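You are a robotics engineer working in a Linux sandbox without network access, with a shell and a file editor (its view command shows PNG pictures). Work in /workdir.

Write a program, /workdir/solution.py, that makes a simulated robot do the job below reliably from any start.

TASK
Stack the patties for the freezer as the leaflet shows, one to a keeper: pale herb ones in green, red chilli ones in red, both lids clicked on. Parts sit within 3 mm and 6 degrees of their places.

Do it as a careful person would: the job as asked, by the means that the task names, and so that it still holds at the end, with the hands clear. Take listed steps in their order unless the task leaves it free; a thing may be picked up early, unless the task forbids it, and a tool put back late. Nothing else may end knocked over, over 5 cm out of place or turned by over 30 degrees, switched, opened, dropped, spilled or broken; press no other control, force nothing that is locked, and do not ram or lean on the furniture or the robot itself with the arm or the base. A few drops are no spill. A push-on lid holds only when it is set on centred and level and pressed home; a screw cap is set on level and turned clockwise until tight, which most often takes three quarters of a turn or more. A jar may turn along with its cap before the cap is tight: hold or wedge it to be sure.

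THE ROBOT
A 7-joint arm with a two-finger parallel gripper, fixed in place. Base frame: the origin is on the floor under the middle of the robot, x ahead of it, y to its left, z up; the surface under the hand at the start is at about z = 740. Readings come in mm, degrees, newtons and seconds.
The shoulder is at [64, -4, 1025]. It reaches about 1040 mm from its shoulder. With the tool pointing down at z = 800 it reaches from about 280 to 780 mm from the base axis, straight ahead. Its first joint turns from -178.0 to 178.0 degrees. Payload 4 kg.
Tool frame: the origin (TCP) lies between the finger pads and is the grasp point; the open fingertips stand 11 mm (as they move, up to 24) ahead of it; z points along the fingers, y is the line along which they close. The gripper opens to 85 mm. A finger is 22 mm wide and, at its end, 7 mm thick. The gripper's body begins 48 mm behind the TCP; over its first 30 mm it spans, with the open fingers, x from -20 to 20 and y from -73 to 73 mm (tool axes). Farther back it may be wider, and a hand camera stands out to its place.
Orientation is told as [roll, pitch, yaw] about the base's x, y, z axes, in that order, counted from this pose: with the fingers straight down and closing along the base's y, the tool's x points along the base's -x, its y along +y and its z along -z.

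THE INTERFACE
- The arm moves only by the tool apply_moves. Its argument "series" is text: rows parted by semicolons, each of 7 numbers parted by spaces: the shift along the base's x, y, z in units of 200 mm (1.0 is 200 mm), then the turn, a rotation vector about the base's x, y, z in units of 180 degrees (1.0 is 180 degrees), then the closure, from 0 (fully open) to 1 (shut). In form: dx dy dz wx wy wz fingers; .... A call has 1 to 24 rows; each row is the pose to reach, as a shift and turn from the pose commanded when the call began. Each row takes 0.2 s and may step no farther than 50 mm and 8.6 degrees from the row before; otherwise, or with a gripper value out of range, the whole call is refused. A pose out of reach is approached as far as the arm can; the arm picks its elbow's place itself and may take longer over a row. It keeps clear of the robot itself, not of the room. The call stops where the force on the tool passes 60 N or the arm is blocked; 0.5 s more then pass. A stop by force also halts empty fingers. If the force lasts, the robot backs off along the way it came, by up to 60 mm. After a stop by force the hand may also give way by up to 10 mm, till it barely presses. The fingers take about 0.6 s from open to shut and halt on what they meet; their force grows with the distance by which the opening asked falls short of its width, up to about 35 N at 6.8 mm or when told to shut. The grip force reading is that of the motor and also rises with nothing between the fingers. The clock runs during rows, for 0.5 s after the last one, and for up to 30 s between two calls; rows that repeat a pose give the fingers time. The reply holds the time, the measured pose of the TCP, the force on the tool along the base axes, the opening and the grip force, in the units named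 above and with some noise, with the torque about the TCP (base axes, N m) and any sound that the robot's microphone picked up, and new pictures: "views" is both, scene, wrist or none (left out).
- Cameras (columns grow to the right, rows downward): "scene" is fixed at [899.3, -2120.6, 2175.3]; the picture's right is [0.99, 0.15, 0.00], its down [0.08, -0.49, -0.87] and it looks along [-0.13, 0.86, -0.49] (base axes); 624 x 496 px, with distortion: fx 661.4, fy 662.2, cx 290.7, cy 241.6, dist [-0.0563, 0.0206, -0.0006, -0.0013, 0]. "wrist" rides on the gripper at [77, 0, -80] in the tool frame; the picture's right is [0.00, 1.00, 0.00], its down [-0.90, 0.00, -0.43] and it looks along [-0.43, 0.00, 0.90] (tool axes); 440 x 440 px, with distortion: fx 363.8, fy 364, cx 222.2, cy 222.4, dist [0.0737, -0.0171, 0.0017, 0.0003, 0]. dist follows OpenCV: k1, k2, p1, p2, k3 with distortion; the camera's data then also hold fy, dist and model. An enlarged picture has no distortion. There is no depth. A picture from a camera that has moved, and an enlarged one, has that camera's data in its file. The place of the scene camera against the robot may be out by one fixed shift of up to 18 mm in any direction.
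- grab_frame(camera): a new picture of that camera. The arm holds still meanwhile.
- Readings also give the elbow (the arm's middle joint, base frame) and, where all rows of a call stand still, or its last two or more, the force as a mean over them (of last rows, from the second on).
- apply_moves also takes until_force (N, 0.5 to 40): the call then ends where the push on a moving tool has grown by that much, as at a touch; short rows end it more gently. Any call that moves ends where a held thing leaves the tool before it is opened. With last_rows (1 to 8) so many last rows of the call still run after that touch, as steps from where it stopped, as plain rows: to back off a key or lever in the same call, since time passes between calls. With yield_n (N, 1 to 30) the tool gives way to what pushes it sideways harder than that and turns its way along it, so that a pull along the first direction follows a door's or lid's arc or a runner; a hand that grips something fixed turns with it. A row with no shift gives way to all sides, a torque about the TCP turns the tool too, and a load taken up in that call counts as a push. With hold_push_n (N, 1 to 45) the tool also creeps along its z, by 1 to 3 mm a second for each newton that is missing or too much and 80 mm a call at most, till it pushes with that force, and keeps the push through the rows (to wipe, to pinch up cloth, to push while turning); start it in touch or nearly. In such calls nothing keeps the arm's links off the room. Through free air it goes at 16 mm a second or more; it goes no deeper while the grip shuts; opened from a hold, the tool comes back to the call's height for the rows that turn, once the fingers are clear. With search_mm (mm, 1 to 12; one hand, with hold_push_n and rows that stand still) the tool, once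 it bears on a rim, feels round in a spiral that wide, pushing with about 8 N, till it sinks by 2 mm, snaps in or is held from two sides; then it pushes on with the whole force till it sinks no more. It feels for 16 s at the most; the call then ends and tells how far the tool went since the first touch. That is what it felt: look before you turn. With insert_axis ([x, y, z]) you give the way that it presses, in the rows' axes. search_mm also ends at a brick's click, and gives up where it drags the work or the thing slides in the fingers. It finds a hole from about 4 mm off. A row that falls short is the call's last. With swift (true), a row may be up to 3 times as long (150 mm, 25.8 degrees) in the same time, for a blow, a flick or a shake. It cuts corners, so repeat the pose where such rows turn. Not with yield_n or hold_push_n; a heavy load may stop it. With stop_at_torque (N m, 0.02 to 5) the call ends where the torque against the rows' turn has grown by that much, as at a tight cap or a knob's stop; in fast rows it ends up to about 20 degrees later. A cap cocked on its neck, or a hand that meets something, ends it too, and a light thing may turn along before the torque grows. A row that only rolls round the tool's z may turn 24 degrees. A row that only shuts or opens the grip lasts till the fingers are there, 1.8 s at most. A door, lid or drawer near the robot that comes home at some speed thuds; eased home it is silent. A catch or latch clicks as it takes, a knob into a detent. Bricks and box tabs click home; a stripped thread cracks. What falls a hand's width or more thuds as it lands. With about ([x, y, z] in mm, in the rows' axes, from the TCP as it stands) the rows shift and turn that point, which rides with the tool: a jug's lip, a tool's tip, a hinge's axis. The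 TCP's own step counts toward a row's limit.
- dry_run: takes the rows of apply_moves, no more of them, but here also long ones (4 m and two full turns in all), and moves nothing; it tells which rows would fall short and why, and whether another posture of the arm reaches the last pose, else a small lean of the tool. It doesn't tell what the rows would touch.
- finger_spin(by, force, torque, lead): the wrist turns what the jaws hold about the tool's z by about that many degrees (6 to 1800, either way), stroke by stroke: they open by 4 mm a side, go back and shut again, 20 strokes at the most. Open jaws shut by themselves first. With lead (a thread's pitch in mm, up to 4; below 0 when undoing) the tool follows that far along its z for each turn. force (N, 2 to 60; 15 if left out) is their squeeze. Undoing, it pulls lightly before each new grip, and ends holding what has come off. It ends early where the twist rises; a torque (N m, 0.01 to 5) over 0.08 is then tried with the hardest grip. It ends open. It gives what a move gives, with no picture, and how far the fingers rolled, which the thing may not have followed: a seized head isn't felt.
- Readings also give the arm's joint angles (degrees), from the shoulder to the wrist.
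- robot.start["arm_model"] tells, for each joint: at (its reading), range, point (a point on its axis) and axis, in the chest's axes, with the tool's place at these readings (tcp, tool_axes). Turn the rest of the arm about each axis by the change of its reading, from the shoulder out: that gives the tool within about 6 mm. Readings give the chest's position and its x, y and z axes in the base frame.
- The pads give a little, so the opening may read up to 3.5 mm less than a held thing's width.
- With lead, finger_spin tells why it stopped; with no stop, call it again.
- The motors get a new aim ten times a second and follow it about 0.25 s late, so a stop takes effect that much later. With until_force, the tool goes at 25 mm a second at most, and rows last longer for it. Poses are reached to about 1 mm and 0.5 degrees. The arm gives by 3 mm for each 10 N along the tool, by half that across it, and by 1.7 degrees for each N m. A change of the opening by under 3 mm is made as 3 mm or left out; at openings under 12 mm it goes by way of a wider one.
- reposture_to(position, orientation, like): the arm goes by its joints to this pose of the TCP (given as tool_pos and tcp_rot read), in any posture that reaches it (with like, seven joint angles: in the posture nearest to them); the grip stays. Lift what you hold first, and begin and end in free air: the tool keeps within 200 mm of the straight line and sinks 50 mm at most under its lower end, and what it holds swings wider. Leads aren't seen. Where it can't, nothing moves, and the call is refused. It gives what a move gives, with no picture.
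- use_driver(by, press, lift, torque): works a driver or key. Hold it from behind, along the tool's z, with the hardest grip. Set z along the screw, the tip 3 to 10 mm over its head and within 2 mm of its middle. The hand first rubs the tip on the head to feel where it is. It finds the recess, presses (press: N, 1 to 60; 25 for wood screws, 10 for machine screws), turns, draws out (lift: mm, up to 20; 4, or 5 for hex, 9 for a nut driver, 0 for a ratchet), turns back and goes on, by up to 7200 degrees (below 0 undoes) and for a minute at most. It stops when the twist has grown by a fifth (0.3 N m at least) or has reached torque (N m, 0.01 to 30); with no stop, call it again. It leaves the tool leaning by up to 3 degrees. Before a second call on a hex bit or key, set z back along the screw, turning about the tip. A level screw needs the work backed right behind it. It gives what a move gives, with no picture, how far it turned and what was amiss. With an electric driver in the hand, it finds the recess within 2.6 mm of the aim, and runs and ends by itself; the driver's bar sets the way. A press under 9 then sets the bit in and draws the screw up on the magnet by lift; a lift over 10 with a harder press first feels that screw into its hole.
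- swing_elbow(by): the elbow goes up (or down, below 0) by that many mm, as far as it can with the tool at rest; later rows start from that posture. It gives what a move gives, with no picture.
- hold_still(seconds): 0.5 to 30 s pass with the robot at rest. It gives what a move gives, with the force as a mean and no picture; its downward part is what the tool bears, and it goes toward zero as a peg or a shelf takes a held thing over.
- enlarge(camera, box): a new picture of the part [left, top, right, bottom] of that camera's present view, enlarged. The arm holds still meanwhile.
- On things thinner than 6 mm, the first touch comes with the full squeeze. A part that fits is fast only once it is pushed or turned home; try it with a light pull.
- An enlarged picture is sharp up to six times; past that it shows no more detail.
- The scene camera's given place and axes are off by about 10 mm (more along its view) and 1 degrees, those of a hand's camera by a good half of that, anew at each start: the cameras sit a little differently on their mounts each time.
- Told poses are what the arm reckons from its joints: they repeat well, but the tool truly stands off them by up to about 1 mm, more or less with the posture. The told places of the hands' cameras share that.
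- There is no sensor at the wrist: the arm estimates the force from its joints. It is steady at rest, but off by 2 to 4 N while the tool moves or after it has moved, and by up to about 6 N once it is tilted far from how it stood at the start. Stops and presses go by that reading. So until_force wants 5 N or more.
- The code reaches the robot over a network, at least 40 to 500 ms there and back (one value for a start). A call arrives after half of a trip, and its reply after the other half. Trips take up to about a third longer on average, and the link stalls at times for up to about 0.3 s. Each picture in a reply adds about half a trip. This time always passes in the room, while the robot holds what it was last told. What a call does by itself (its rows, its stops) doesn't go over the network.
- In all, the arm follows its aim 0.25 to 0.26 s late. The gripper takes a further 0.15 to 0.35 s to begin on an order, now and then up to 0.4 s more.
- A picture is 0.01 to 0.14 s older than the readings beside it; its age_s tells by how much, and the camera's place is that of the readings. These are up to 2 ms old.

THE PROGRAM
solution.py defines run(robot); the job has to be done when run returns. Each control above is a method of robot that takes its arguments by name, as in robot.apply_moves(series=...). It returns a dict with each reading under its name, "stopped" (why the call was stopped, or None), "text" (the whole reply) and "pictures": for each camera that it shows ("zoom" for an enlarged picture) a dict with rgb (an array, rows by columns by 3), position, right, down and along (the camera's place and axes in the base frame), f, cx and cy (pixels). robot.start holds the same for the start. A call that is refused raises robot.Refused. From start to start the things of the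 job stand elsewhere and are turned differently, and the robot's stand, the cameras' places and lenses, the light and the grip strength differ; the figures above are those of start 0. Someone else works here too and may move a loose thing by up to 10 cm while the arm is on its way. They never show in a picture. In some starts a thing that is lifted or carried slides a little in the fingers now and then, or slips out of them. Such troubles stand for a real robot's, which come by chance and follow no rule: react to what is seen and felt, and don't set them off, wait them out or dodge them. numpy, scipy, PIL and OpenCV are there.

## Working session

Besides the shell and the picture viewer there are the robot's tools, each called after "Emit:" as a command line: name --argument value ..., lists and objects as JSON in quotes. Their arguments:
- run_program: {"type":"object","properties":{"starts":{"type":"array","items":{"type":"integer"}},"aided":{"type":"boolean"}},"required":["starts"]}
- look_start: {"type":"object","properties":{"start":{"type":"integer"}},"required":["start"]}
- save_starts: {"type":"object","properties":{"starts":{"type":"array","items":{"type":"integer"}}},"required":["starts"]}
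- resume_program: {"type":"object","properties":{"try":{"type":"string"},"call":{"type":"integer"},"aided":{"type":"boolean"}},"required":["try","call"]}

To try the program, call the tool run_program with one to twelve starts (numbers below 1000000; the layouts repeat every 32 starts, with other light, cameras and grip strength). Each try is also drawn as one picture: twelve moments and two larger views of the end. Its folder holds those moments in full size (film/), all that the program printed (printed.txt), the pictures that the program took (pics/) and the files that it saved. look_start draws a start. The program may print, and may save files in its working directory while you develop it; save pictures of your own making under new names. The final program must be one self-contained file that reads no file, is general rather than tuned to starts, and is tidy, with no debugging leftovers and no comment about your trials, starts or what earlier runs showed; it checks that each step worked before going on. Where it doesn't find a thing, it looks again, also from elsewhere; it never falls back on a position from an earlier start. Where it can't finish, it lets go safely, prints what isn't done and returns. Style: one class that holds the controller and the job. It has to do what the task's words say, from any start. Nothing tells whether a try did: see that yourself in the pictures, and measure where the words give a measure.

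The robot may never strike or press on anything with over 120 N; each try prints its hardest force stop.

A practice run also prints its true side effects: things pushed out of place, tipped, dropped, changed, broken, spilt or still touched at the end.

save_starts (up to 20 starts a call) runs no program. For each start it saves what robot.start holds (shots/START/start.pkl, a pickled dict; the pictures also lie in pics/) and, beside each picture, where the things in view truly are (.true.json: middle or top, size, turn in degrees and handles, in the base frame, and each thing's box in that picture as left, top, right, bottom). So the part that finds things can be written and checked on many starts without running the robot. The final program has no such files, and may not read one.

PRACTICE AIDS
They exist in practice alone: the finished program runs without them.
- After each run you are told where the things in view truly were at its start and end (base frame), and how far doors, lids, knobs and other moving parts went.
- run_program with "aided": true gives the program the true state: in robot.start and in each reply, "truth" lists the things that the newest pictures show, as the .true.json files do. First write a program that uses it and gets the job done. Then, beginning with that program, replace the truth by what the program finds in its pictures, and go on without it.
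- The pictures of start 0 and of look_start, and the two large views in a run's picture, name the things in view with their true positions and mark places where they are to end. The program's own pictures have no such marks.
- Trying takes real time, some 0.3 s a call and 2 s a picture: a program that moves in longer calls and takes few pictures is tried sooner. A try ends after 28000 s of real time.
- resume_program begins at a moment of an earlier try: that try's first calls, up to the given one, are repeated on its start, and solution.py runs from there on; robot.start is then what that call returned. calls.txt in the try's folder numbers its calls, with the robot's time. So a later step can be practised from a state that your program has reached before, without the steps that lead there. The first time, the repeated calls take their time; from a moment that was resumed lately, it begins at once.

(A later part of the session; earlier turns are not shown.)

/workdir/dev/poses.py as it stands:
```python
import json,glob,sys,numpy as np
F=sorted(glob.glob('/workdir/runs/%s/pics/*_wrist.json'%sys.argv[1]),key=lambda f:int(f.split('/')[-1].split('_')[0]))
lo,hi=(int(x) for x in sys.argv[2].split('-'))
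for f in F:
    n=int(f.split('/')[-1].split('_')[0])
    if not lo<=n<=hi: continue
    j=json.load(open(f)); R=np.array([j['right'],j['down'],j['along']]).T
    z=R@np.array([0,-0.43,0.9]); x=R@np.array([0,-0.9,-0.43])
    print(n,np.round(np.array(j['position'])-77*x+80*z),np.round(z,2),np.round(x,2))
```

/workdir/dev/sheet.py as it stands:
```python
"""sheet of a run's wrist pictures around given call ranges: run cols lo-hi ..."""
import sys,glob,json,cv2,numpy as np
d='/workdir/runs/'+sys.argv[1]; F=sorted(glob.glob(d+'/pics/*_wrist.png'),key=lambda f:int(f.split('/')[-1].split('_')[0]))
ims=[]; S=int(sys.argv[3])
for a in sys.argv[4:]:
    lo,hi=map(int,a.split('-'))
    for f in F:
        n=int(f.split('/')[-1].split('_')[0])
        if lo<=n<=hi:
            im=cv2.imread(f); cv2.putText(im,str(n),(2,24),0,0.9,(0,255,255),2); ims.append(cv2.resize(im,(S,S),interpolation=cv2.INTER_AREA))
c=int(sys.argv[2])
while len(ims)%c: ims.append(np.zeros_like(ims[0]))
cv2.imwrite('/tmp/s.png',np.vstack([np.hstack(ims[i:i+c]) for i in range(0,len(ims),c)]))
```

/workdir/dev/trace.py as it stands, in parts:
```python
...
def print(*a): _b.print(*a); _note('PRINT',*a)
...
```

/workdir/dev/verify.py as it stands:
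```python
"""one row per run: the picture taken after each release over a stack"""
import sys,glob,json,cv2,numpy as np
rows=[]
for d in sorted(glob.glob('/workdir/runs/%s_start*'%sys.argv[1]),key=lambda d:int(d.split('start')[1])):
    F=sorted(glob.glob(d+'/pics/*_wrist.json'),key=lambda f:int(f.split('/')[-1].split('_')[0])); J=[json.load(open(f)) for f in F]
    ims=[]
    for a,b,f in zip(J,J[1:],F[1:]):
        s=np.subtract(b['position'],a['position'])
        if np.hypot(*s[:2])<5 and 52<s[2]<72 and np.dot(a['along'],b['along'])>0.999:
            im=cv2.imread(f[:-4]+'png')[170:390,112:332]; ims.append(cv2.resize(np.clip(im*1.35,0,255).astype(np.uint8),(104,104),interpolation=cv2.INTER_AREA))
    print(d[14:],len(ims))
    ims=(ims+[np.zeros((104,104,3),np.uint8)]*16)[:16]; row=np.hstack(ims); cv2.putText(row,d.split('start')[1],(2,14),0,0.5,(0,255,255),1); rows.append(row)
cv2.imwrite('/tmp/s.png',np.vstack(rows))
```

Emit:
run_program --starts '[30016,31001,32018,33003,34020,35005,36022,37007,38024,39009,40026,41011]'

```text
start 30016: the program ran to its end; ended at 908 s after 454 calls; force stops 0; side effects: none; picture: runs/057_start30016/film.png
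truly, at the start (base frame, mm): keeper holder middle [601.0, 324.0, 749.0], turned -133.0 degrees; green keeper middle [338.0, 328.0, 758.0], turned 135.0 degrees; herb patty middle [473.0, 662.0, 749.0], turned 123.0 degrees; green keeper middle [348.0, 218.0, 758.0], turned 43.0 degrees; herb patty middle [264.0, 604.0, 749.0], turned -171.0 degrees; green keeper middle [197.0, 451.0, 758.0], turned -16.0 degrees; herb patty middle [428.0, 351.0, 749.0], turned 115.0 degrees; red keeper middle [553.0, 59.0, 758.0], turned 141.0 degrees; chilli patty middle [902.0, 182.0, 749.0], turned 114.0 degrees; red keeper middle [621.0, -38.0, 758.0], turned 14.0 degrees; chilli patty middle [814.0, -72.0, 749.0], turned -174.0 degrees; red keeper middle [708.0, -108.0, 758.0], turned -156.0 degrees; chilli patty middle [618.0, 180.0, 749.0], turned 158.0 degrees; green lid middle [518.0, 160.0, 752.0], turned 45.0 degrees; red lid middle [448.0, 118.0, 752.0], turned 139.0 degrees
truly, at the end (base frame, mm): keeper holder middle [601.0, 324.0, 749.0], turned -133.0 degrees; green keeper middle [644.0, 358.0, 770.0], turned 82.0 degrees; green keeper middle [644.0, 359.0, 800.0], turned 3.0 degrees; green keeper middle [643.0, 359.0, 830.0], turned -92.0 degrees; red keeper middle [569.0, 279.0, 770.0], turned 163.0 degrees; red keeper middle [570.0, 279.0, 800.0], turned 45.0 degrees; red keeper middle [570.0, 279.0, 830.0], turned -117.0 degrees; green lid middle [643.0, 359.0, 854.0], turned 23.0 degrees; red lid middle [570.0, 279.0, 854.0], turned 150.0 degrees
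Both stacks are filled and closed.

start 31001: the program ran to its end; ended at 895 s after 460 calls; force stops 0; side effects: none; picture: runs/057_start31001/film.png
truly, at the start (base frame, mm): keeper holder middle [498.0, -71.0, 749.0], turned -84.0 degrees; green keeper middle [336.0, 135.0, 758.0], turned 100.0 degrees; herb patty middle [382.0, 7.0, 749.0], turned 13.0 degrees; green keeper middle [366.0, 380.0, 758.0], turned 151.0 degrees; herb patty middle [641.0, 158.0, 749.0], turned 92.0 degrees; green keeper middle [381.0, 252.0, 758.0], turned 86.0 degrees; herb patty middle [650.0, 303.0, 749.0], turned -13.0 degrees; red keeper middle [318.0, -166.0, 758.0], turned -81.0 degrees; chilli patty middle [446.0, -447.0, 749.0], turned 64.0 degrees; red keeper middle [320.0, -285.0, 758.0], turned -42.0 degrees; chilli patty middle [619.0, -124.0, 749.0], turned -179.0 degrees; red keeper middle [354.0, -424.0, 758.0], turned -84.0 degrees; chilli patty middle [614.0, -456.0, 749.0], turned 4.0 degrees; green lid middle [314.0, -75.0, 752.0], turned 104.0 degrees; red lid middle [618.0, 58.0, 752.0], turned 106.0 degrees; patty plate middle [530.0, -310.0, 747.0], turned 90.0 degrees
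truly, at the end (base frame, mm): keeper holder middle [498.0, -71.0, 749.0], turned -84.0 degrees; green keeper middle [500.0, -16.0, 770.0], turned 74.0 degrees; green keeper middle [499.0, -15.0, 830.0], turned 99.0 degrees; green keeper middle [500.0, -15.0, 800.0], turned 50.0 degrees; red keeper middle [511.0, -126.0, 770.0], turned -64.0 degrees; red keeper middle [511.0, -126.0, 800.0], turned -10.0 degrees; red keeper middle [511.0, -125.0, 830.0], turned -44.0 degrees; green lid middle [499.0, -15.0, 854.0], turned 130.0 degrees; red lid middle [511.0, -125.0, 854.0], turned 84.0 degrees; patty plate middle [530.0, -310.0, 747.0], turned 90.0 degrees
Both stacks are filled and closed.

start 32018: the program ran to its end; ended at 769 s after 415 calls; force stops 0; side effects: none; picture: runs/057_start32018/film.png
truly, at the start (base frame, mm): keeper holder middle [473.0, 308.0, 749.0], turned -130.0 degrees; green keeper middle [378.0, 418.0, 758.0], turned 123.0 degrees; herb patty middle [198.0, 540.0, 754.0], turned 136.0 degrees; green keeper middle [110.0, 447.0, 758.0], turned 10.0 degrees; herb patty middle [141.0, 634.0, 749.0], turned -39.0 degrees; green keeper middle [47.0, 512.0, 758.0], turned 51.0 degrees; herb patty middle [284.0, 563.0, 754.0], turned 115.0 degrees; red keeper middle [393.0, 153.0, 758.0], turned -154.0 degrees; chilli patty middle [443.0, 17.0, 749.0], turned 8.0 degrees; red keeper middle [501.0, 103.0, 758.0], turned 120.0 degrees; chilli patty middle [666.0, 316.0, 749.0], turned 44.0 degrees; red keeper middle [610.0, -4.0, 758.0], turned 19.0 degrees; chilli patty middle [719.0, 14.0, 749.0], turned -112.0 degrees; green lid middle [278.0, 374.0, 752.0], turned -112.0 degrees; red lid middle [293.0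, 242.0, 752.0], turned -3.0 degrees; patty plate middle [629.0, 191.0, 747.0], turned 135.0 degrees
truly, at the end (base frame, mm): keeper holder middle [473.0, 308.0, 749.0], turned -130.0 degrees; green keeper middle [514.0, 345.0, 770.0], turned 71.0 degrees; green keeper middle [514.0, 345.0, 800.0], turned -70.0 degrees; green keeper middle [515.0, 345.0, 830.0], turned -37.0 degrees; red keeper middle [443.0, 261.0, 770.0], turned -144.0 degrees; red keeper middle [443.0, 262.0, 800.0], turned 140.0 degrees; red keeper middle [443.0, 261.0, 830.0], turned 54.0 degrees; green lid middle [515.0, 345.0, 854.0], turned -169.0 degrees; red lid middle [443.0, 261.0, 854.0], turned -14.0 degrees; patty plate middle [629.0, 191.0, 747.0], turned 135.0 degrees
Both stacks are filled and closed.

start 33003: the program ran to its end; ended at 880 s after 487 calls; force stops 0; side effects: none; picture: runs/057_start33003/film.png
truly, at the start (base frame, mm): keeper holder middle [565.0, 304.0, 749.0], turned -44.0 degrees; green keeper middle [350.0, 326.0, 758.0], turned -84.0 degrees; herb patty middle [242.0, 644.0, 749.0], turned 35.0 degrees; green keeper middle [285.0, 423.0, 758.0], turned 141.0 degrees; herb patty middle [318.0, 687.0, 749.0], turned -49.0 degrees; green keeper middle [233.0, 513.0, 758.0], turned 130.0 degrees; herb patty middle [117.0, 544.0, 749.0], turned 155.0 degrees; red keeper middle [733.0, -56.0, 758.0], turned -110.0 degrees; chilli patty middle [600.0, 429.0, 749.0], turned -150.0 degrees; red keeper middle [671.0, 41.0, 758.0], turned 38.0 degrees; chilli patty middle [878.0, 279.0, 749.0], turned -172.0 degrees; red keeper middle [929.0, 70.0, 758.0], turned 85.0 degrees; chilli patty middle [544.0, 123.0, 749.0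], turned 162.0 degrees; green lid middle [429.0, 263.0, 752.0], turned -32.0 degrees; red lid middle [454.0, 171.0, 752.0], turned -45.0 degrees; patty plate middle [403.0, 559.0, 747.0], turned 135.0 degrees
truly, at the end (base frame, mm): keeper holder middle [565.0, 304.0, 749.0], turned -44.0 degrees; green keeper middle [530.0, 348.0, 770.0], turned -94.0 degrees; green keeper middle [530.0, 348.0, 800.0], turned 115.0 degrees; green keeper middle [529.0, 348.0, 830.0], turned 95.0 degrees; red keeper middle [610.0, 271.0, 800.0], turned -78.0 degrees; red keeper middle [609.0, 271.0, 770.0], turned 60.0 degrees; red keeper middle [609.0, 271.0, 830.0], turned 105.0 degrees; green lid middle [529.0, 348.0, 854.0], turned 2.0 degrees; red lid middle [609.0, 271.0, 854.0], turned -42.0 degrees
green keeper: it slipped out of the fingers
Both stacks are filled and closed.

start 34020: the program ran to its end; ended at 813 s after 460 calls; force stops 0; side effects: none; picture: runs/057_start34020/film.png
truly, at the start (base frame, mm): keeper holder middle [591.0, 236.0, 749.0], turned -37.0 degrees; green keeper middle [395.0, 257.0, 758.0], turned 134.0 degrees; herb patty middle [303.0, 534.0, 749.0], turned -57.0 degrees; green keeper middle [316.0, 320.0, 758.0], turned -107.0 degrees; herb patty middle [521.0, 500.0, 755.0], turned -82.0 degrees; green keeper middle [216.0, 484.0, 758.0], turned -65.0 degrees; herb patty middle [449.0, 410.0, 755.0], turned 46.0 degrees; red keeper middle [615.0, 49.0, 758.0], turned 135.0 degrees; chilli patty middle [775.0, 222.0, 749.0], turned 28.0 degrees; red keeper middle [675.0, -13.0, 758.0], turned -154.0 degrees; chilli patty middle [910.0, 162.0, 749.0], turned -172.0 degrees; red keeper middle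 [793.0, -120.0, 758.0], turned 114.0 degrees; chilli patty middle [635.0, 357.0, 749.0], turned -111.0 degrees; green lid middle [465.0, 180.0, 752.0], turned -179.0 degrees; red lid middle [537.0, 95.0, 752.0], turned 26.0 degrees
truly, at the end (base frame, mm): keeper holder middle [591.0, 236.0, 749.0], turned -37.0 degrees; green keeper middle [552.0, 275.0, 770.0], turned 126.0 degrees; green keeper middle [552.0, 275.0, 800.0], turned -128.0 degrees; green keeper middle [552.0, 275.0, 830.0], turned -108.0 degrees; red keeper middle [640.0, 208.0, 770.0], turned 150.0 degrees; red keeper middle [641.0, 208.0, 800.0], turned -133.0 degrees; red keeper middle [641.0, 209.0, 830.0], turned 143.0 degrees; green lid middle [552.0, 275.0, 854.0], turned -156.0 degrees; red lid middle [641.0, 209.0, 854.0], turned 34.0 degrees
Both stacks are filled and closed.

start 35005: the program ran to its end; ended at 874 s after 481 calls; force stops 0; side effects: none; picture: runs/057_start35005/film.png
truly, at the start (base frame, mm): keeper holder middle [490.0, 278.0, 749.0], turned -45.0 degrees; green keeper middle [207.0, 297.0, 758.0], turned 31.0 degrees; herb patty middle [300.0, 353.0, 749.0], turned -66.0 degrees; green keeper middle [204.0, 628.0, 758.0], turned 109.0 degrees; herb patty middle [523.0, 420.0, 749.0], turned -121.0 degrees; green keeper middle [324.0, 235.0, 758.0], turned 23.0 degrees; herb patty middle [106.0, 438.0, 749.0], turned 120.0 degrees; chilli patty middle [586.0, -100.0, 749.0], turned 122.0 degrees; chilli patty middle [718.0, -124.0, 749.0], turned -117.0 degrees; chilli patty middle [555.0, 57.0, 749.0], turned -98.0 degrees; green lid middle [613.0, 319.0, 752.0], turned 175.0 degrees; red lid middle [462.0, 106.0,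 752.0], turned 44.0 degrees; patty plate middle [332.0, 488.0, 747.0], turned 135.0 degrees
truly, at the end (base frame, mm): keeper holder middle [490.0, 278.0, 749.0], turned -45.0 degrees; green keeper middle [456.0, 321.0, 800.0], turned 5.0 degrees; green keeper middle [456.0, 321.0, 830.0], turned 71.0 degrees; green keeper middle [456.0, 322.0, 770.0], turned 22.0 degrees; red keeper middle [534.0, 244.0, 830.0], turned 66.0 degrees; red keeper middle [534.0, 244.0, 800.0], turned 156.0 degrees; red keeper middle [533.0, 244.0, 770.0], turned 164.0 degrees; green lid middle [456.0, 321.0, 854.0], turned -176.0 degrees; red lid middle [534.0, 244.0, 854.0], turned 56.0 degrees
Both stacks are filled and closed.

start 36022: the program ran to its end; ended at 758 s after 383 calls; force stops 0; side effects: none; picture: runs/057_start36022/film.png
truly, at the start (base frame, mm): keeper holder middle [574.0, 280.0, 749.0], turned -60.0 degrees; green keeper middle [324.0, 284.0, 758.0], turned 145.0 degrees; herb patty middle [192.0, 514.0, 749.0], turned 30.0 degrees; green keeper middle [247.0, 355.0, 758.0], turned -163.0 degrees; herb patty middle [370.0, 447.0, 754.0], turned -126.0 degrees; green keeper middle [102.0, 441.0, 758.0], turned 158.0 degrees; herb patty middle [235.0, 225.0, 749.0], turned -90.0 degrees; red keeper middle [403.0, 95.0, 758.0], turned 32.0 degrees; chilli patty middle [846.0, -45.0, 749.0], turned -153.0 degrees; red keeper middle [633.0, -43.0, 758.0], turned 46.0 degrees; chilli patty middle [857.0, 224.0, 749.0], turned -1.0 degrees; red keeper middle [715.0, -127.0, 758.0], turned -37.0 degrees; chilli patty middle [709.0, 137.0, 754.0], turned -77.0 degrees; green lid middle [419.0, 208.0, 752.0], turned 74.0 degrees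; red lid middle [524.0, 76.0, 752.0], turned 127.0 degrees
truly, at the end (base frame, mm): keeper holder middle [574.0, 280.0, 749.0], turned -60.0 degrees; green keeper middle [553.0, 332.0, 770.0], turned 132.0 degrees; green keeper middle [554.0, 332.0, 800.0], turned 168.0 degrees; green keeper middle [553.0, 331.0, 830.0], turned 109.0 degrees; red keeper middle [609.0, 236.0, 770.0], turned 39.0 degrees; red keeper middle [609.0, 236.0, 800.0], turned 76.0 degrees; red keeper middle [608.0, 236.0, 830.0], turned -2.0 degrees; green lid middle [553.0, 331.0, 854.0], turned 78.0 degrees; red lid middle [608.0, 236.0, 854.0], turned 141.0 degrees
Both stacks are filled and closed.

start 37007: the program ran to its end; ended at 909 s after 456 calls; force stops 0; side effects: none; picture: runs/057_start37007/film.png
truly, at the start (base frame, mm): keeper holder middle [597.0, 439.0, 749.0], turned 41.0 degrees; green keeper middle [438.0, 368.0, 758.0], turned 135.0 degrees; herb patty middle [431.0, 534.0, 754.0], turned 135.0 degrees; green keeper middle [328.0, 415.0, 758.0], turned 107.0 degrees; herb patty middle [292.0, 619.0, 749.0], turned -164.0 degrees; green keeper middle [235.0, 532.0, 758.0], turned 71.0 degrees; herb patty middle [381.0, 480.0, 749.0], turned 39.0 degrees; red keeper middle [640.0, 141.0, 758.0], turned 137.0 degrees; chilli patty middle [896.0, 155.0, 754.0], turned -64.0 degrees; red keeper middle [661.0, 36.0, 758.0], turned 68.0 degrees; chilli patty middle [680.0, 328.0, 749.0], turned -97.0 degrees; red keeper middle [748.0, -18.0, 758.0], turned -158.0 degrees; chilli patty middle [550.0, 160.0, 749.0], turned 51.0 degrees; green lid middle [497.0, 296.0, 752.0], turned -47.0 degrees; red lid middle [605.0, 236.0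, 752.0], turned 101.0 degrees
truly, at the end (base frame, mm): keeper holder middle [638.0, 408.0, 749.0], turned 35.0 degrees; green keeper middle [589.0, 383.0, 770.0], turned 111.0 degrees; green keeper middle [589.0, 383.0, 800.0], turned 86.0 degrees; green keeper middle [589.0, 382.0, 830.0], turned 35.0 degrees; red keeper middle [679.0, 446.0, 770.0], turned 160.0 degrees; red keeper middle [679.0, 445.0, 800.0], turned 100.0 degrees; red keeper middle [679.0, 445.0, 830.0], turned -121.0 degrees; green lid middle [589.0, 382.0, 854.0], turned -11.0 degrees; red lid middle [679.0, 445.0, 854.0], turned 147.0 degrees
Both stacks are filled and closed.

start 38024: the program ran to its end; ended at 862 s after 426 calls; force stops 0; side effects: none; picture: runs/057_start38024/film.png
truly, at the start (base frame, mm): keeper holder middle [593.0, 288.0, 749.0], turned -51.0 degrees; green keeper middle [378.0, 257.0, 758.0], turned 128.0 degrees; herb patty middle [391.0, 551.0, 754.0], turned 160.0 degrees; green keeper middle [328.0, 335.0, 758.0], turned -121.0 degrees; herb patty middle [548.0, 473.0, 749.0], turned -151.0 degrees; green keeper middle [203.0, 408.0, 758.0], turned -35.0 degrees; herb patty middle [257.0, 463.0, 749.0], turned 45.0 degrees; red keeper middle [627.0, 20.0, 758.0], turned 41.0 degrees; chilli patty middle [500.0, 76.0, 749.0], turned 168.0 degrees; red keeper middle [664.0, -111.0, 758.0], turned -42.0 degrees; chilli patty middle [919.0, 147.0, 749.0], turned 35.0 degrees; red keeper middle [715.0, -41.0, 758.0], turned 131.0 degrees; chilli patty middle [927.0, 38.0, 749.0], turned 99.0 degrees; green lid middle [475.0, 221.0, 752.0], turned 86.0 degrees; red lid middle [582.0, 131.0, 752.0], turned -133.0 degrees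; patty plate middle [399.0, 526.0, 747.0], turned 140.0 degrees
truly, at the end (base frame, mm): keeper holder middle [593.0, 288.0, 749.0], turned -50.0 degrees; green keeper middle [564.0, 335.0, 770.0], turned 123.0 degrees; green keeper middle [564.0, 336.0, 800.0], turned -137.0 degrees; green keeper middle [564.0, 336.0, 830.0], turned -71.0 degrees; red keeper middle [634.0, 251.0, 770.0], turned 59.0 degrees; red keeper middle [634.0, 252.0, 830.0], turned -9.0 degrees; red keeper middle [634.0, 251.0, 800.0], turned 157.0 degrees; green lid middle [564.0, 336.0, 854.0], turned 108.0 degrees; red lid middle [634.0, 252.0, 854.0], turned -124.0 degrees
Both stacks are filled and closed.

start 39009: the program ran to its end; ended at 868 s after 434 calls; force stops 0; side effects: none; picture: runs/057_start39009/film.png
truly, at the start (base frame, mm): keeper holder middle [529.0, 294.0, 749.0], turned -37.0 degrees; green keeper middle [308.0, 323.0, 758.0], turned -121.0 degrees; herb patty middle [282.0, 418.0, 749.0], turned 49.0 degrees; green keeper middle [571.0, 446.0, 758.0], turned 35.0 degrees; herb patty middle [442.0, 518.0, 754.0], turned -156.0 degrees; green keeper middle [154.0, 545.0, 758.0], turned -178.0 degrees; herb patty middle [380.0, 407.0, 749.0], turned 163.0 degrees; red keeper middle [590.0, 63.0, 758.0], turned -16.0 degrees; red keeper middle [642.0, 373.0, 758.0], turned -136.0 degrees; chilli patty middle [786.0, 119.0, 754.0], turned -130.0 degrees; red keeper middle [749.0, -89.0, 758.0], turned 110.0 degrees; green lid middle [385.0, 213.0, 752.0], turned 136.0 degrees; patty plate middle [400.0, 543.0, 747.0], turned 134.0 degrees
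truly, at the end (base frame, mm): keeper holder middle [529.0, 294.0, 749.0], turned -37.0 degrees; green keeper middle [488.0, 333.0, 800.0], turned -131.0 degrees; green keeper middle [489.0, 333.0, 770.0], turned 31.0 degrees; green keeper middle [489.0, 333.0, 830.0], turned 138.0 degrees; red keeper middle [577.0, 267.0, 800.0], turned -1.0 degrees; red keeper middle [577.0, 267.0, 770.0], turned -143.0 degrees; red keeper middle [577.0, 266.0, 830.0], turned 147.0 degrees; green lid middle [489.0, 333.0, 854.0], turned 140.0 degrees; red lid middle [577.0, 266.0, 854.0], turned 50.0 degrees
Both stacks are filled and closed.

start 40026: the program ran to its end; ended at 818 s after 425 calls; force stops 0; side effects: none; picture: runs/057_start40026/film.png
truly, at the start (base frame, mm): keeper holder middle [524.0, 311.0, 749.0], turned -47.0 degrees; green keeper middle [314.0, 367.0, 758.0], turned 51.0 degrees; herb patty middle [568.0, 464.0, 749.0], turned 56.0 degrees; green keeper middle [148.0, 533.0, 758.0], turned -52.0 degrees; herb patty middle [653.0, 391.0, 749.0], turned -69.0 degrees; green keeper middle [241.0, 437.0, 758.0], turned 19.0 degrees; herb patty middle [223.0, 602.0, 749.0], turned 140.0 degrees; red keeper middle [724.0, -70.0, 758.0], turned 2.0 degrees; chilli patty middle [782.0, 153.0, 754.0], turned -123.0 degrees; red keeper middle [591.0, 41.0, 758.0], turned 155.0 degrees; chilli patty middle [910.0, 220.0, 749.0], turned -139.0 degrees; red keeper middle [886.0, 51.0, 758.0], turned 164.0 degrees; chilli patty middle [721.0, 307.0, 749.0], turned -154.0 degrees; green lid middle [428.0, 232.0, 752.0], turned 173.0 degrees; red lid middle [492.0, 154.0, 752.0], turned 52.0 degrees; patty plate middle [740.0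, 179.0, 747.0], turned 140.0 degrees
truly, at the end (base frame, mm): keeper holder middle [495.0, 318.0, 749.0], turned -45.0 degrees; green keeper middle [462.0, 363.0, 770.0], turned 38.0 degrees; green keeper middle [463.0, 364.0, 830.0], turned -90.0 degrees; green keeper middle [463.0, 364.0, 800.0], turned -10.0 degrees; red keeper middle [540.0, 285.0, 800.0], turned 41.0 degrees; red keeper middle [540.0, 285.0, 770.0], turned -164.0 degrees; red keeper middle [541.0, 285.0, 830.0], turned -166.0 degrees; green lid middle [463.0, 364.0, 854.0], turned -126.0 degrees; red lid middle [541.0, 285.0, 854.0], turned 63.0 degrees
Both stacks are filled and closed.

start 41011: the program ran to its end; ended at 919 s after 433 calls; force stops 0; side effects: none; picture: runs/057_start41011/film.png
truly, at the start (base frame, mm): keeper holder middle [518.0, 423.0, 749.0], turned -44.0 degrees; green keeper middle [292.0, 390.0, 758.0], turned -5.0 degrees; herb patty middle [420.0, 603.0, 755.0], turned 138.0 degrees; green keeper middle [227.0, 466.0, 758.0], turned -61.0 degrees; herb patty middle [618.0, 521.0, 749.0], turned -155.0 degrees; green keeper middle [150.0, 637.0, 758.0], turned 110.0 degrees; herb patty middle [404.0, 729.0, 749.0], turned 113.0 degrees; red keeper middle [529.0, 111.0, 758.0], turned -56.0 degrees; chilli patty middle [711.0, 254.0, 754.0], turned -61.0 degrees; red keeper middle [761.0, 23.0, 758.0], turned 108.0 degrees; chilli patty middle [747.0, 408.0, 749.0], turned -71.0 degrees; red keeper middle [589.0, 173.0, 758.0], turned -141.0 degrees; chilli patty middle [666.0, 64.0, 749.0], turned -20.0 degrees; green lid middle [386.0, 335.0, 752.0], turned -92.0 degrees; red lid middle [491.0, 289.0, 752.0], turned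 -34.0 degrees; patty plate middle [363.0, 615.0, 747.0], turned 129.0 degrees
truly, at the end (base frame, mm): keeper holder middle [518.0, 423.0, 749.0], turned -44.0 degrees; green keeper middle [483.0, 466.0, 770.0], turned -13.0 degrees; green keeper middle [484.0, 466.0, 800.0], turned -82.0 degrees; green keeper middle [484.0, 466.0, 830.0], turned 78.0 degrees; red keeper middle [563.0, 391.0, 800.0], turned -31.0 degrees; red keeper middle [563.0, 391.0, 830.0], turned 144.0 degrees; red keeper middle [563.0, 391.0, 770.0], turned -122.0 degrees; green lid middle [484.0, 466.0, 854.0], turned -90.0 degrees; red lid middle [563.0, 391.0, 854.0], turned -12.0 degrees
Both stacks are filled and closed.
```

```bash
cd /workdir/dev && cmp ../solution.py solution_v9_final.py && cmp ../solution.py ../runs/057_start41011/solution.py && echo same; OMP_NUM_THREADS=1 python3 verify.py 057; cp /tmp/s.png /tmp/v.png; for r in 37007 40026; do echo == $r; python3 poses.py 057_start$r 12-62 | cut -c1-48; done
```

```text
same
057_start30016 14
057_start31001 14
057_start32018 14
057_start33003 14
057_start34020 14
057_start35005 14
057_start36022 14
057_start37007 14
057_start38024 14
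057_start39009 14
057_start40026 14
057_start41011 14
== 37007
12 [ 447.  375. 1121.] [ 0.34  0.34 -0.87] [0.63
14 [ 252.  589. 1120.] [ 0.15  0.46 -0.87] [0.28
15 [ 536.  398. 1120.] [ 0.37  0.31 -0.87] [0.66
17 [ 674.   84. 1120.] [ 0.48  0.07 -0.87] [0.86
18 [582. 473. 962.] [ 0.25 -0.01 -0.97] [ 0.83 -
20 [583. 436. 894.] [ 0.07  0.06 -0.99] [0.76 0.
22 [618. 430. 962.] [ 0.05  0.25 -0.96] [-0.36  
24 [562. 394. 891.] [ 0.21  0.37 -0.9 ] [0.45 0.
27 [550. 407. 817.] [-0.  0. -1.] [ 0.64 -0.76 -
30 [550. 407. 818.] [ 0.    0.01 -1.  ] [-0.64  
33 [508. 373. 997.] [ 0.26  0.21 -0.94] [0.73 0.
36 [587. 381. 818.] [ 0.  0. -1.] [ 0.1  -0.99 -
39 [587. 381. 817.] [-0.  0. -1.] [-0.1   0.99  
40 [404. 332. 915.] [ 0.24  0.24 -0.94] [0.68 0.
42 [439. 365. 824.] [ 0.01 -0.   -1.  ] [0.72 0.
43 [438. 366. 803.] [ 0.  0. -1.] [0.72 0.7  0. 
48 [438. 366. 775.] [-0.01 -0.   -1.  ] [ 0.72  
49 [438. 366. 800.] [-0.01 -0.   -1.  ] [ 0.72  
50 [530. 362. 815.] [-0. -0. -1.] [ 0.93  0.35 -
52 [588. 381. 803.] [-0.01 -0.   -1.  ] [ 0.94  
59 [588. 382. 787.] [-0.01  0.   -1.  ] [ 0.94  
61 [588. 382. 852.] [-0.01  0.   -1.  ] [ 0.94  
62 [593. 128. 914.] [ 0.33  0.08 -0.94] [0.91 0.
== 40026
12 [ 572.  353. 1120.] [ 0.4   0.27 -0.87] [0.72
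14 [ 679.   29. 1120.] [ 0.49  0.03 -0.87] [0.87
15 [541. 367. 958.] [ 0.14 -0.1  -0.98] [ 0.8  -
17 [516. 315. 894.] [ 0.07  0.05 -0.99] [0.82 0.
18 [573. 321. 958.] [-0.04  0.17 -0.98] [-0.25  
20 [492. 274. 892.] [ 0.24  0.34 -0.9 ] [0.52 0.
23 [493. 358. 817.] [-0. -0. -1.] [ 0.63 -0.77 -
26 [494. 358. 818.] [ 0.  0. -1.] [-0.63  0.77 -
29 [441. 258. 996.] [ 0.28  0.2  -0.94] [0.77 0.
32 [464. 363. 818.] [ 0. -0. -1.] [ 0.21 -0.98  
35 [462. 365. 817.] [ 0.  0. -1.] [-0.2   0.98  
38 [540. 286. 817.] [-0.  0. -1.] [ 0.51 -0.86 -
41 [540. 285. 817.] [-0.  0. -1.] [-0.51  0.86  
42 [288. 330. 914.] [ 0.19  0.28 -0.94] [0.53 0.
44 [315. 369. 824.] [ 0. -0. -1.] [0.56 0.82 0. 
45 [315. 369. 802.] [-0.    0.01 -1.  ] [0.57 0.
50 [316. 369. 774.] [ 0.  0. -1.] [0.57 0.82 0. 
51 [316. 369. 799.] [ 0.  0. -1.] [0.57 0.82 0. 
52 [418. 324. 814.] [-0.  0. -1.] [ 0.74  0.67 -
53 [464. 365. 802.] [ 0.  0. -1.] [0.74 0.67 0. 
```

View /tmp/v.png

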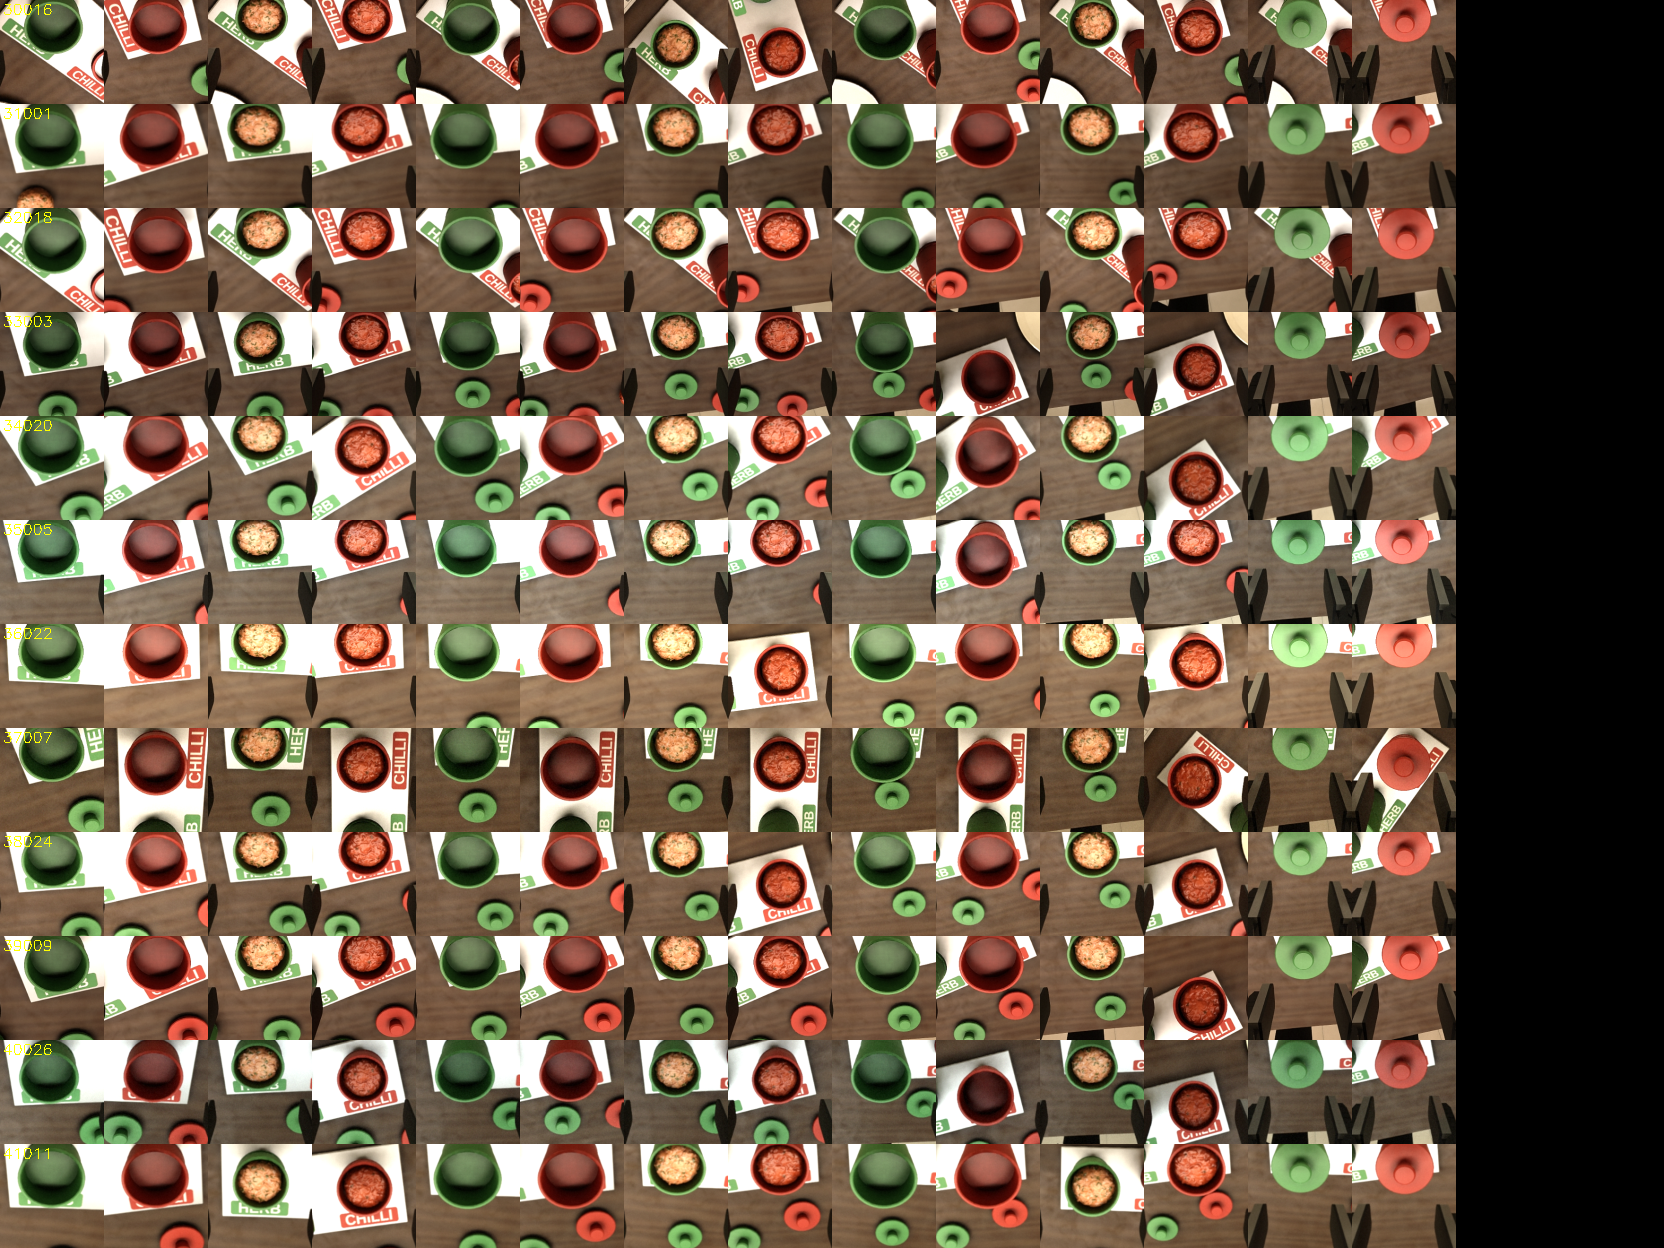

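```bash
cd /workdir/dev && grep reposture ../runs/057_start33003/calls.txt; python3 poses.py 057_start33003 26-75 | cut -c1-30 | tr '\n' ';'; python3 sheet.py 057_start33003 6 220 28-62; cd ..; echo; awk 'length>120' solution.py | wc -l; grep -n -i "truth\|pickle\|open(\|trial\|debug\|todo\|start [0-9]" solution.py; grep -n "print(" solution.py; grep -n "^class \|^def run\|^import\|^from" solution.py; python3 -c "
import ast,re
s=open('solution.py').read(); t=ast.parse(s)
names=[n.name for n in ast.walk(t) if isinstance(n,ast.FunctionDef)]
print('unused:',[n for n in names if len(re.findall(r'\b'+n+r'\b',s))<2])"
```

```text
2 7.5 s reposture_to
306 566.1 s reposture_to
487 880.3 s reposture_to
27 [529. 346. 818.] [-0.  0. -;30 [609. 269. 818.] [ 0.   -0.;33 [608. 269. 817.] [-0. -0. -;34 [317. 288. 914.] [ 0.23  0.;36 [350. 324. 824.] [ 0. -0. -;37 [ 316.  287. 1038.] [ 0.23 ;39 [377. 326. 914.] [ 0.24  0.;40 [412. 360. 825.] [-0. -0. -;42 [410. 361. 802.] [-0. -0. -;46 [411. 360. 774.] [-0. -0. -;48 [411. 360. 799.] [ 0.  0. -;49 [480. 309. 814.] [-0.  0. -;50 [529. 347. 802.] [-0. -0. -;57 [530. 347. 787.] [-0. -0. -;60 [529. 346. 852.] [-0. -0. -;61 [622.  37. 914.] [ 0.34  0.;62 [669.  40. 824.] [ 0.  0. -;64 [670.  39. 803.] [-0. -0. -;68 [670.  40. 774.] [-0. -0. -;69 [670.  40. 799.] [-0. -0. -;71 [553. 243. 814.] [-0.  0. -;72 [608. 270. 807.] [ 0. -0. -;
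0
1273:                print(f"{name(kind, colour)}: {trouble}")
1283:            print("Both stacks are filled and closed.")
1286:            print(f"Stopped: {trouble}. Not stacked: {', '.join(missing)}.")
6:from contextlib import suppress
7:from copy import deepcopy
8:from types import SimpleNamespace as Record
10:import cv2
11:import numpy as np
12:from scipy.ndimage import gaussian_filter1d, map_coordinates, maximum_filter, maximum_filter1d, uniform_filter1d
13:from scipy.optimize import least_squares
14:from scipy.spatial.transform import Rotation, Slerp
562:class PattyStacker:
1291:def run(robot):
unused: ['run', '__init__']
```

View /tmp/s.png

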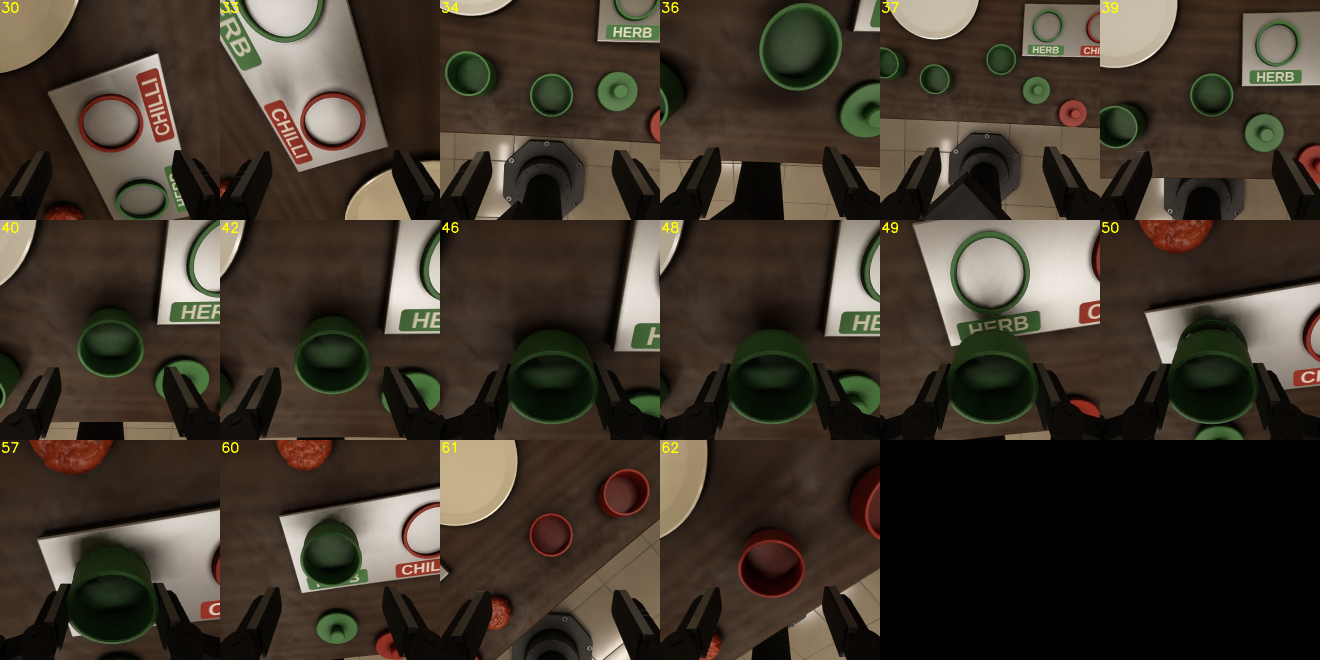

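```bash
cd /workdir/dev && python3 poses.py 057_start33003 335-385 | cut -c1-22 | tr '\n' ';'; python3 sheet.py 057_start33003 6 220 335-385
```

```text
337 [217. 466. 914.] [;338 [231. 511. 824.] [;340 [232. 512. 803.] [;344 [233. 512. 775.] [;345 [232. 512. 800.] [;349 [490. 317. 916.] [;350 [519. 300. 916.] [;351 [482. 349. 916.] [;352 [ 476.  253. 1056.;353 [ 217.  465. 1038.;355 [216. 470. 913.] [;356 [230. 516. 825.] [;357 [231. 515. 803.] [;361 [230. 516. 774.] [;362 [230. 515. 800.] [;363 [480. 310. 873.] [;364 [529. 347. 862.] [;373 [530. 347. 846.] [;375 [530. 347. 911.] [;376 [862.  63. 906.] [;377 [920.  68. 827.] [;378 [920.  69. 805.] [;382 [921.  68. 778.] [;383 [920.  68. 803.] [;385 [546. 239. 878.] [;
```

View /tmp/s.png

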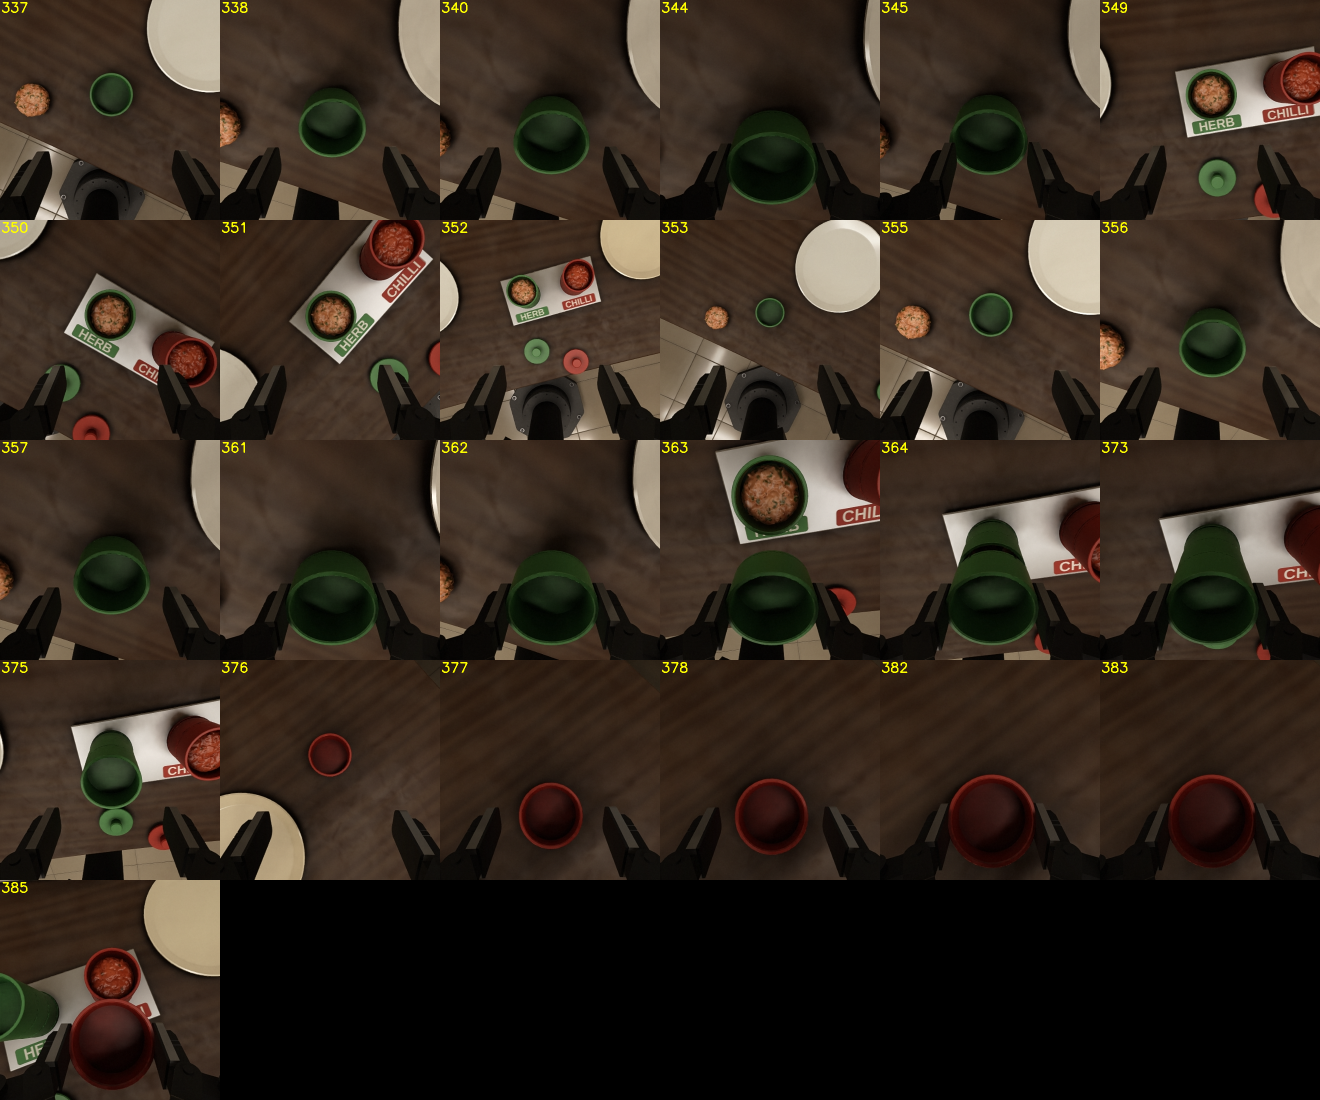

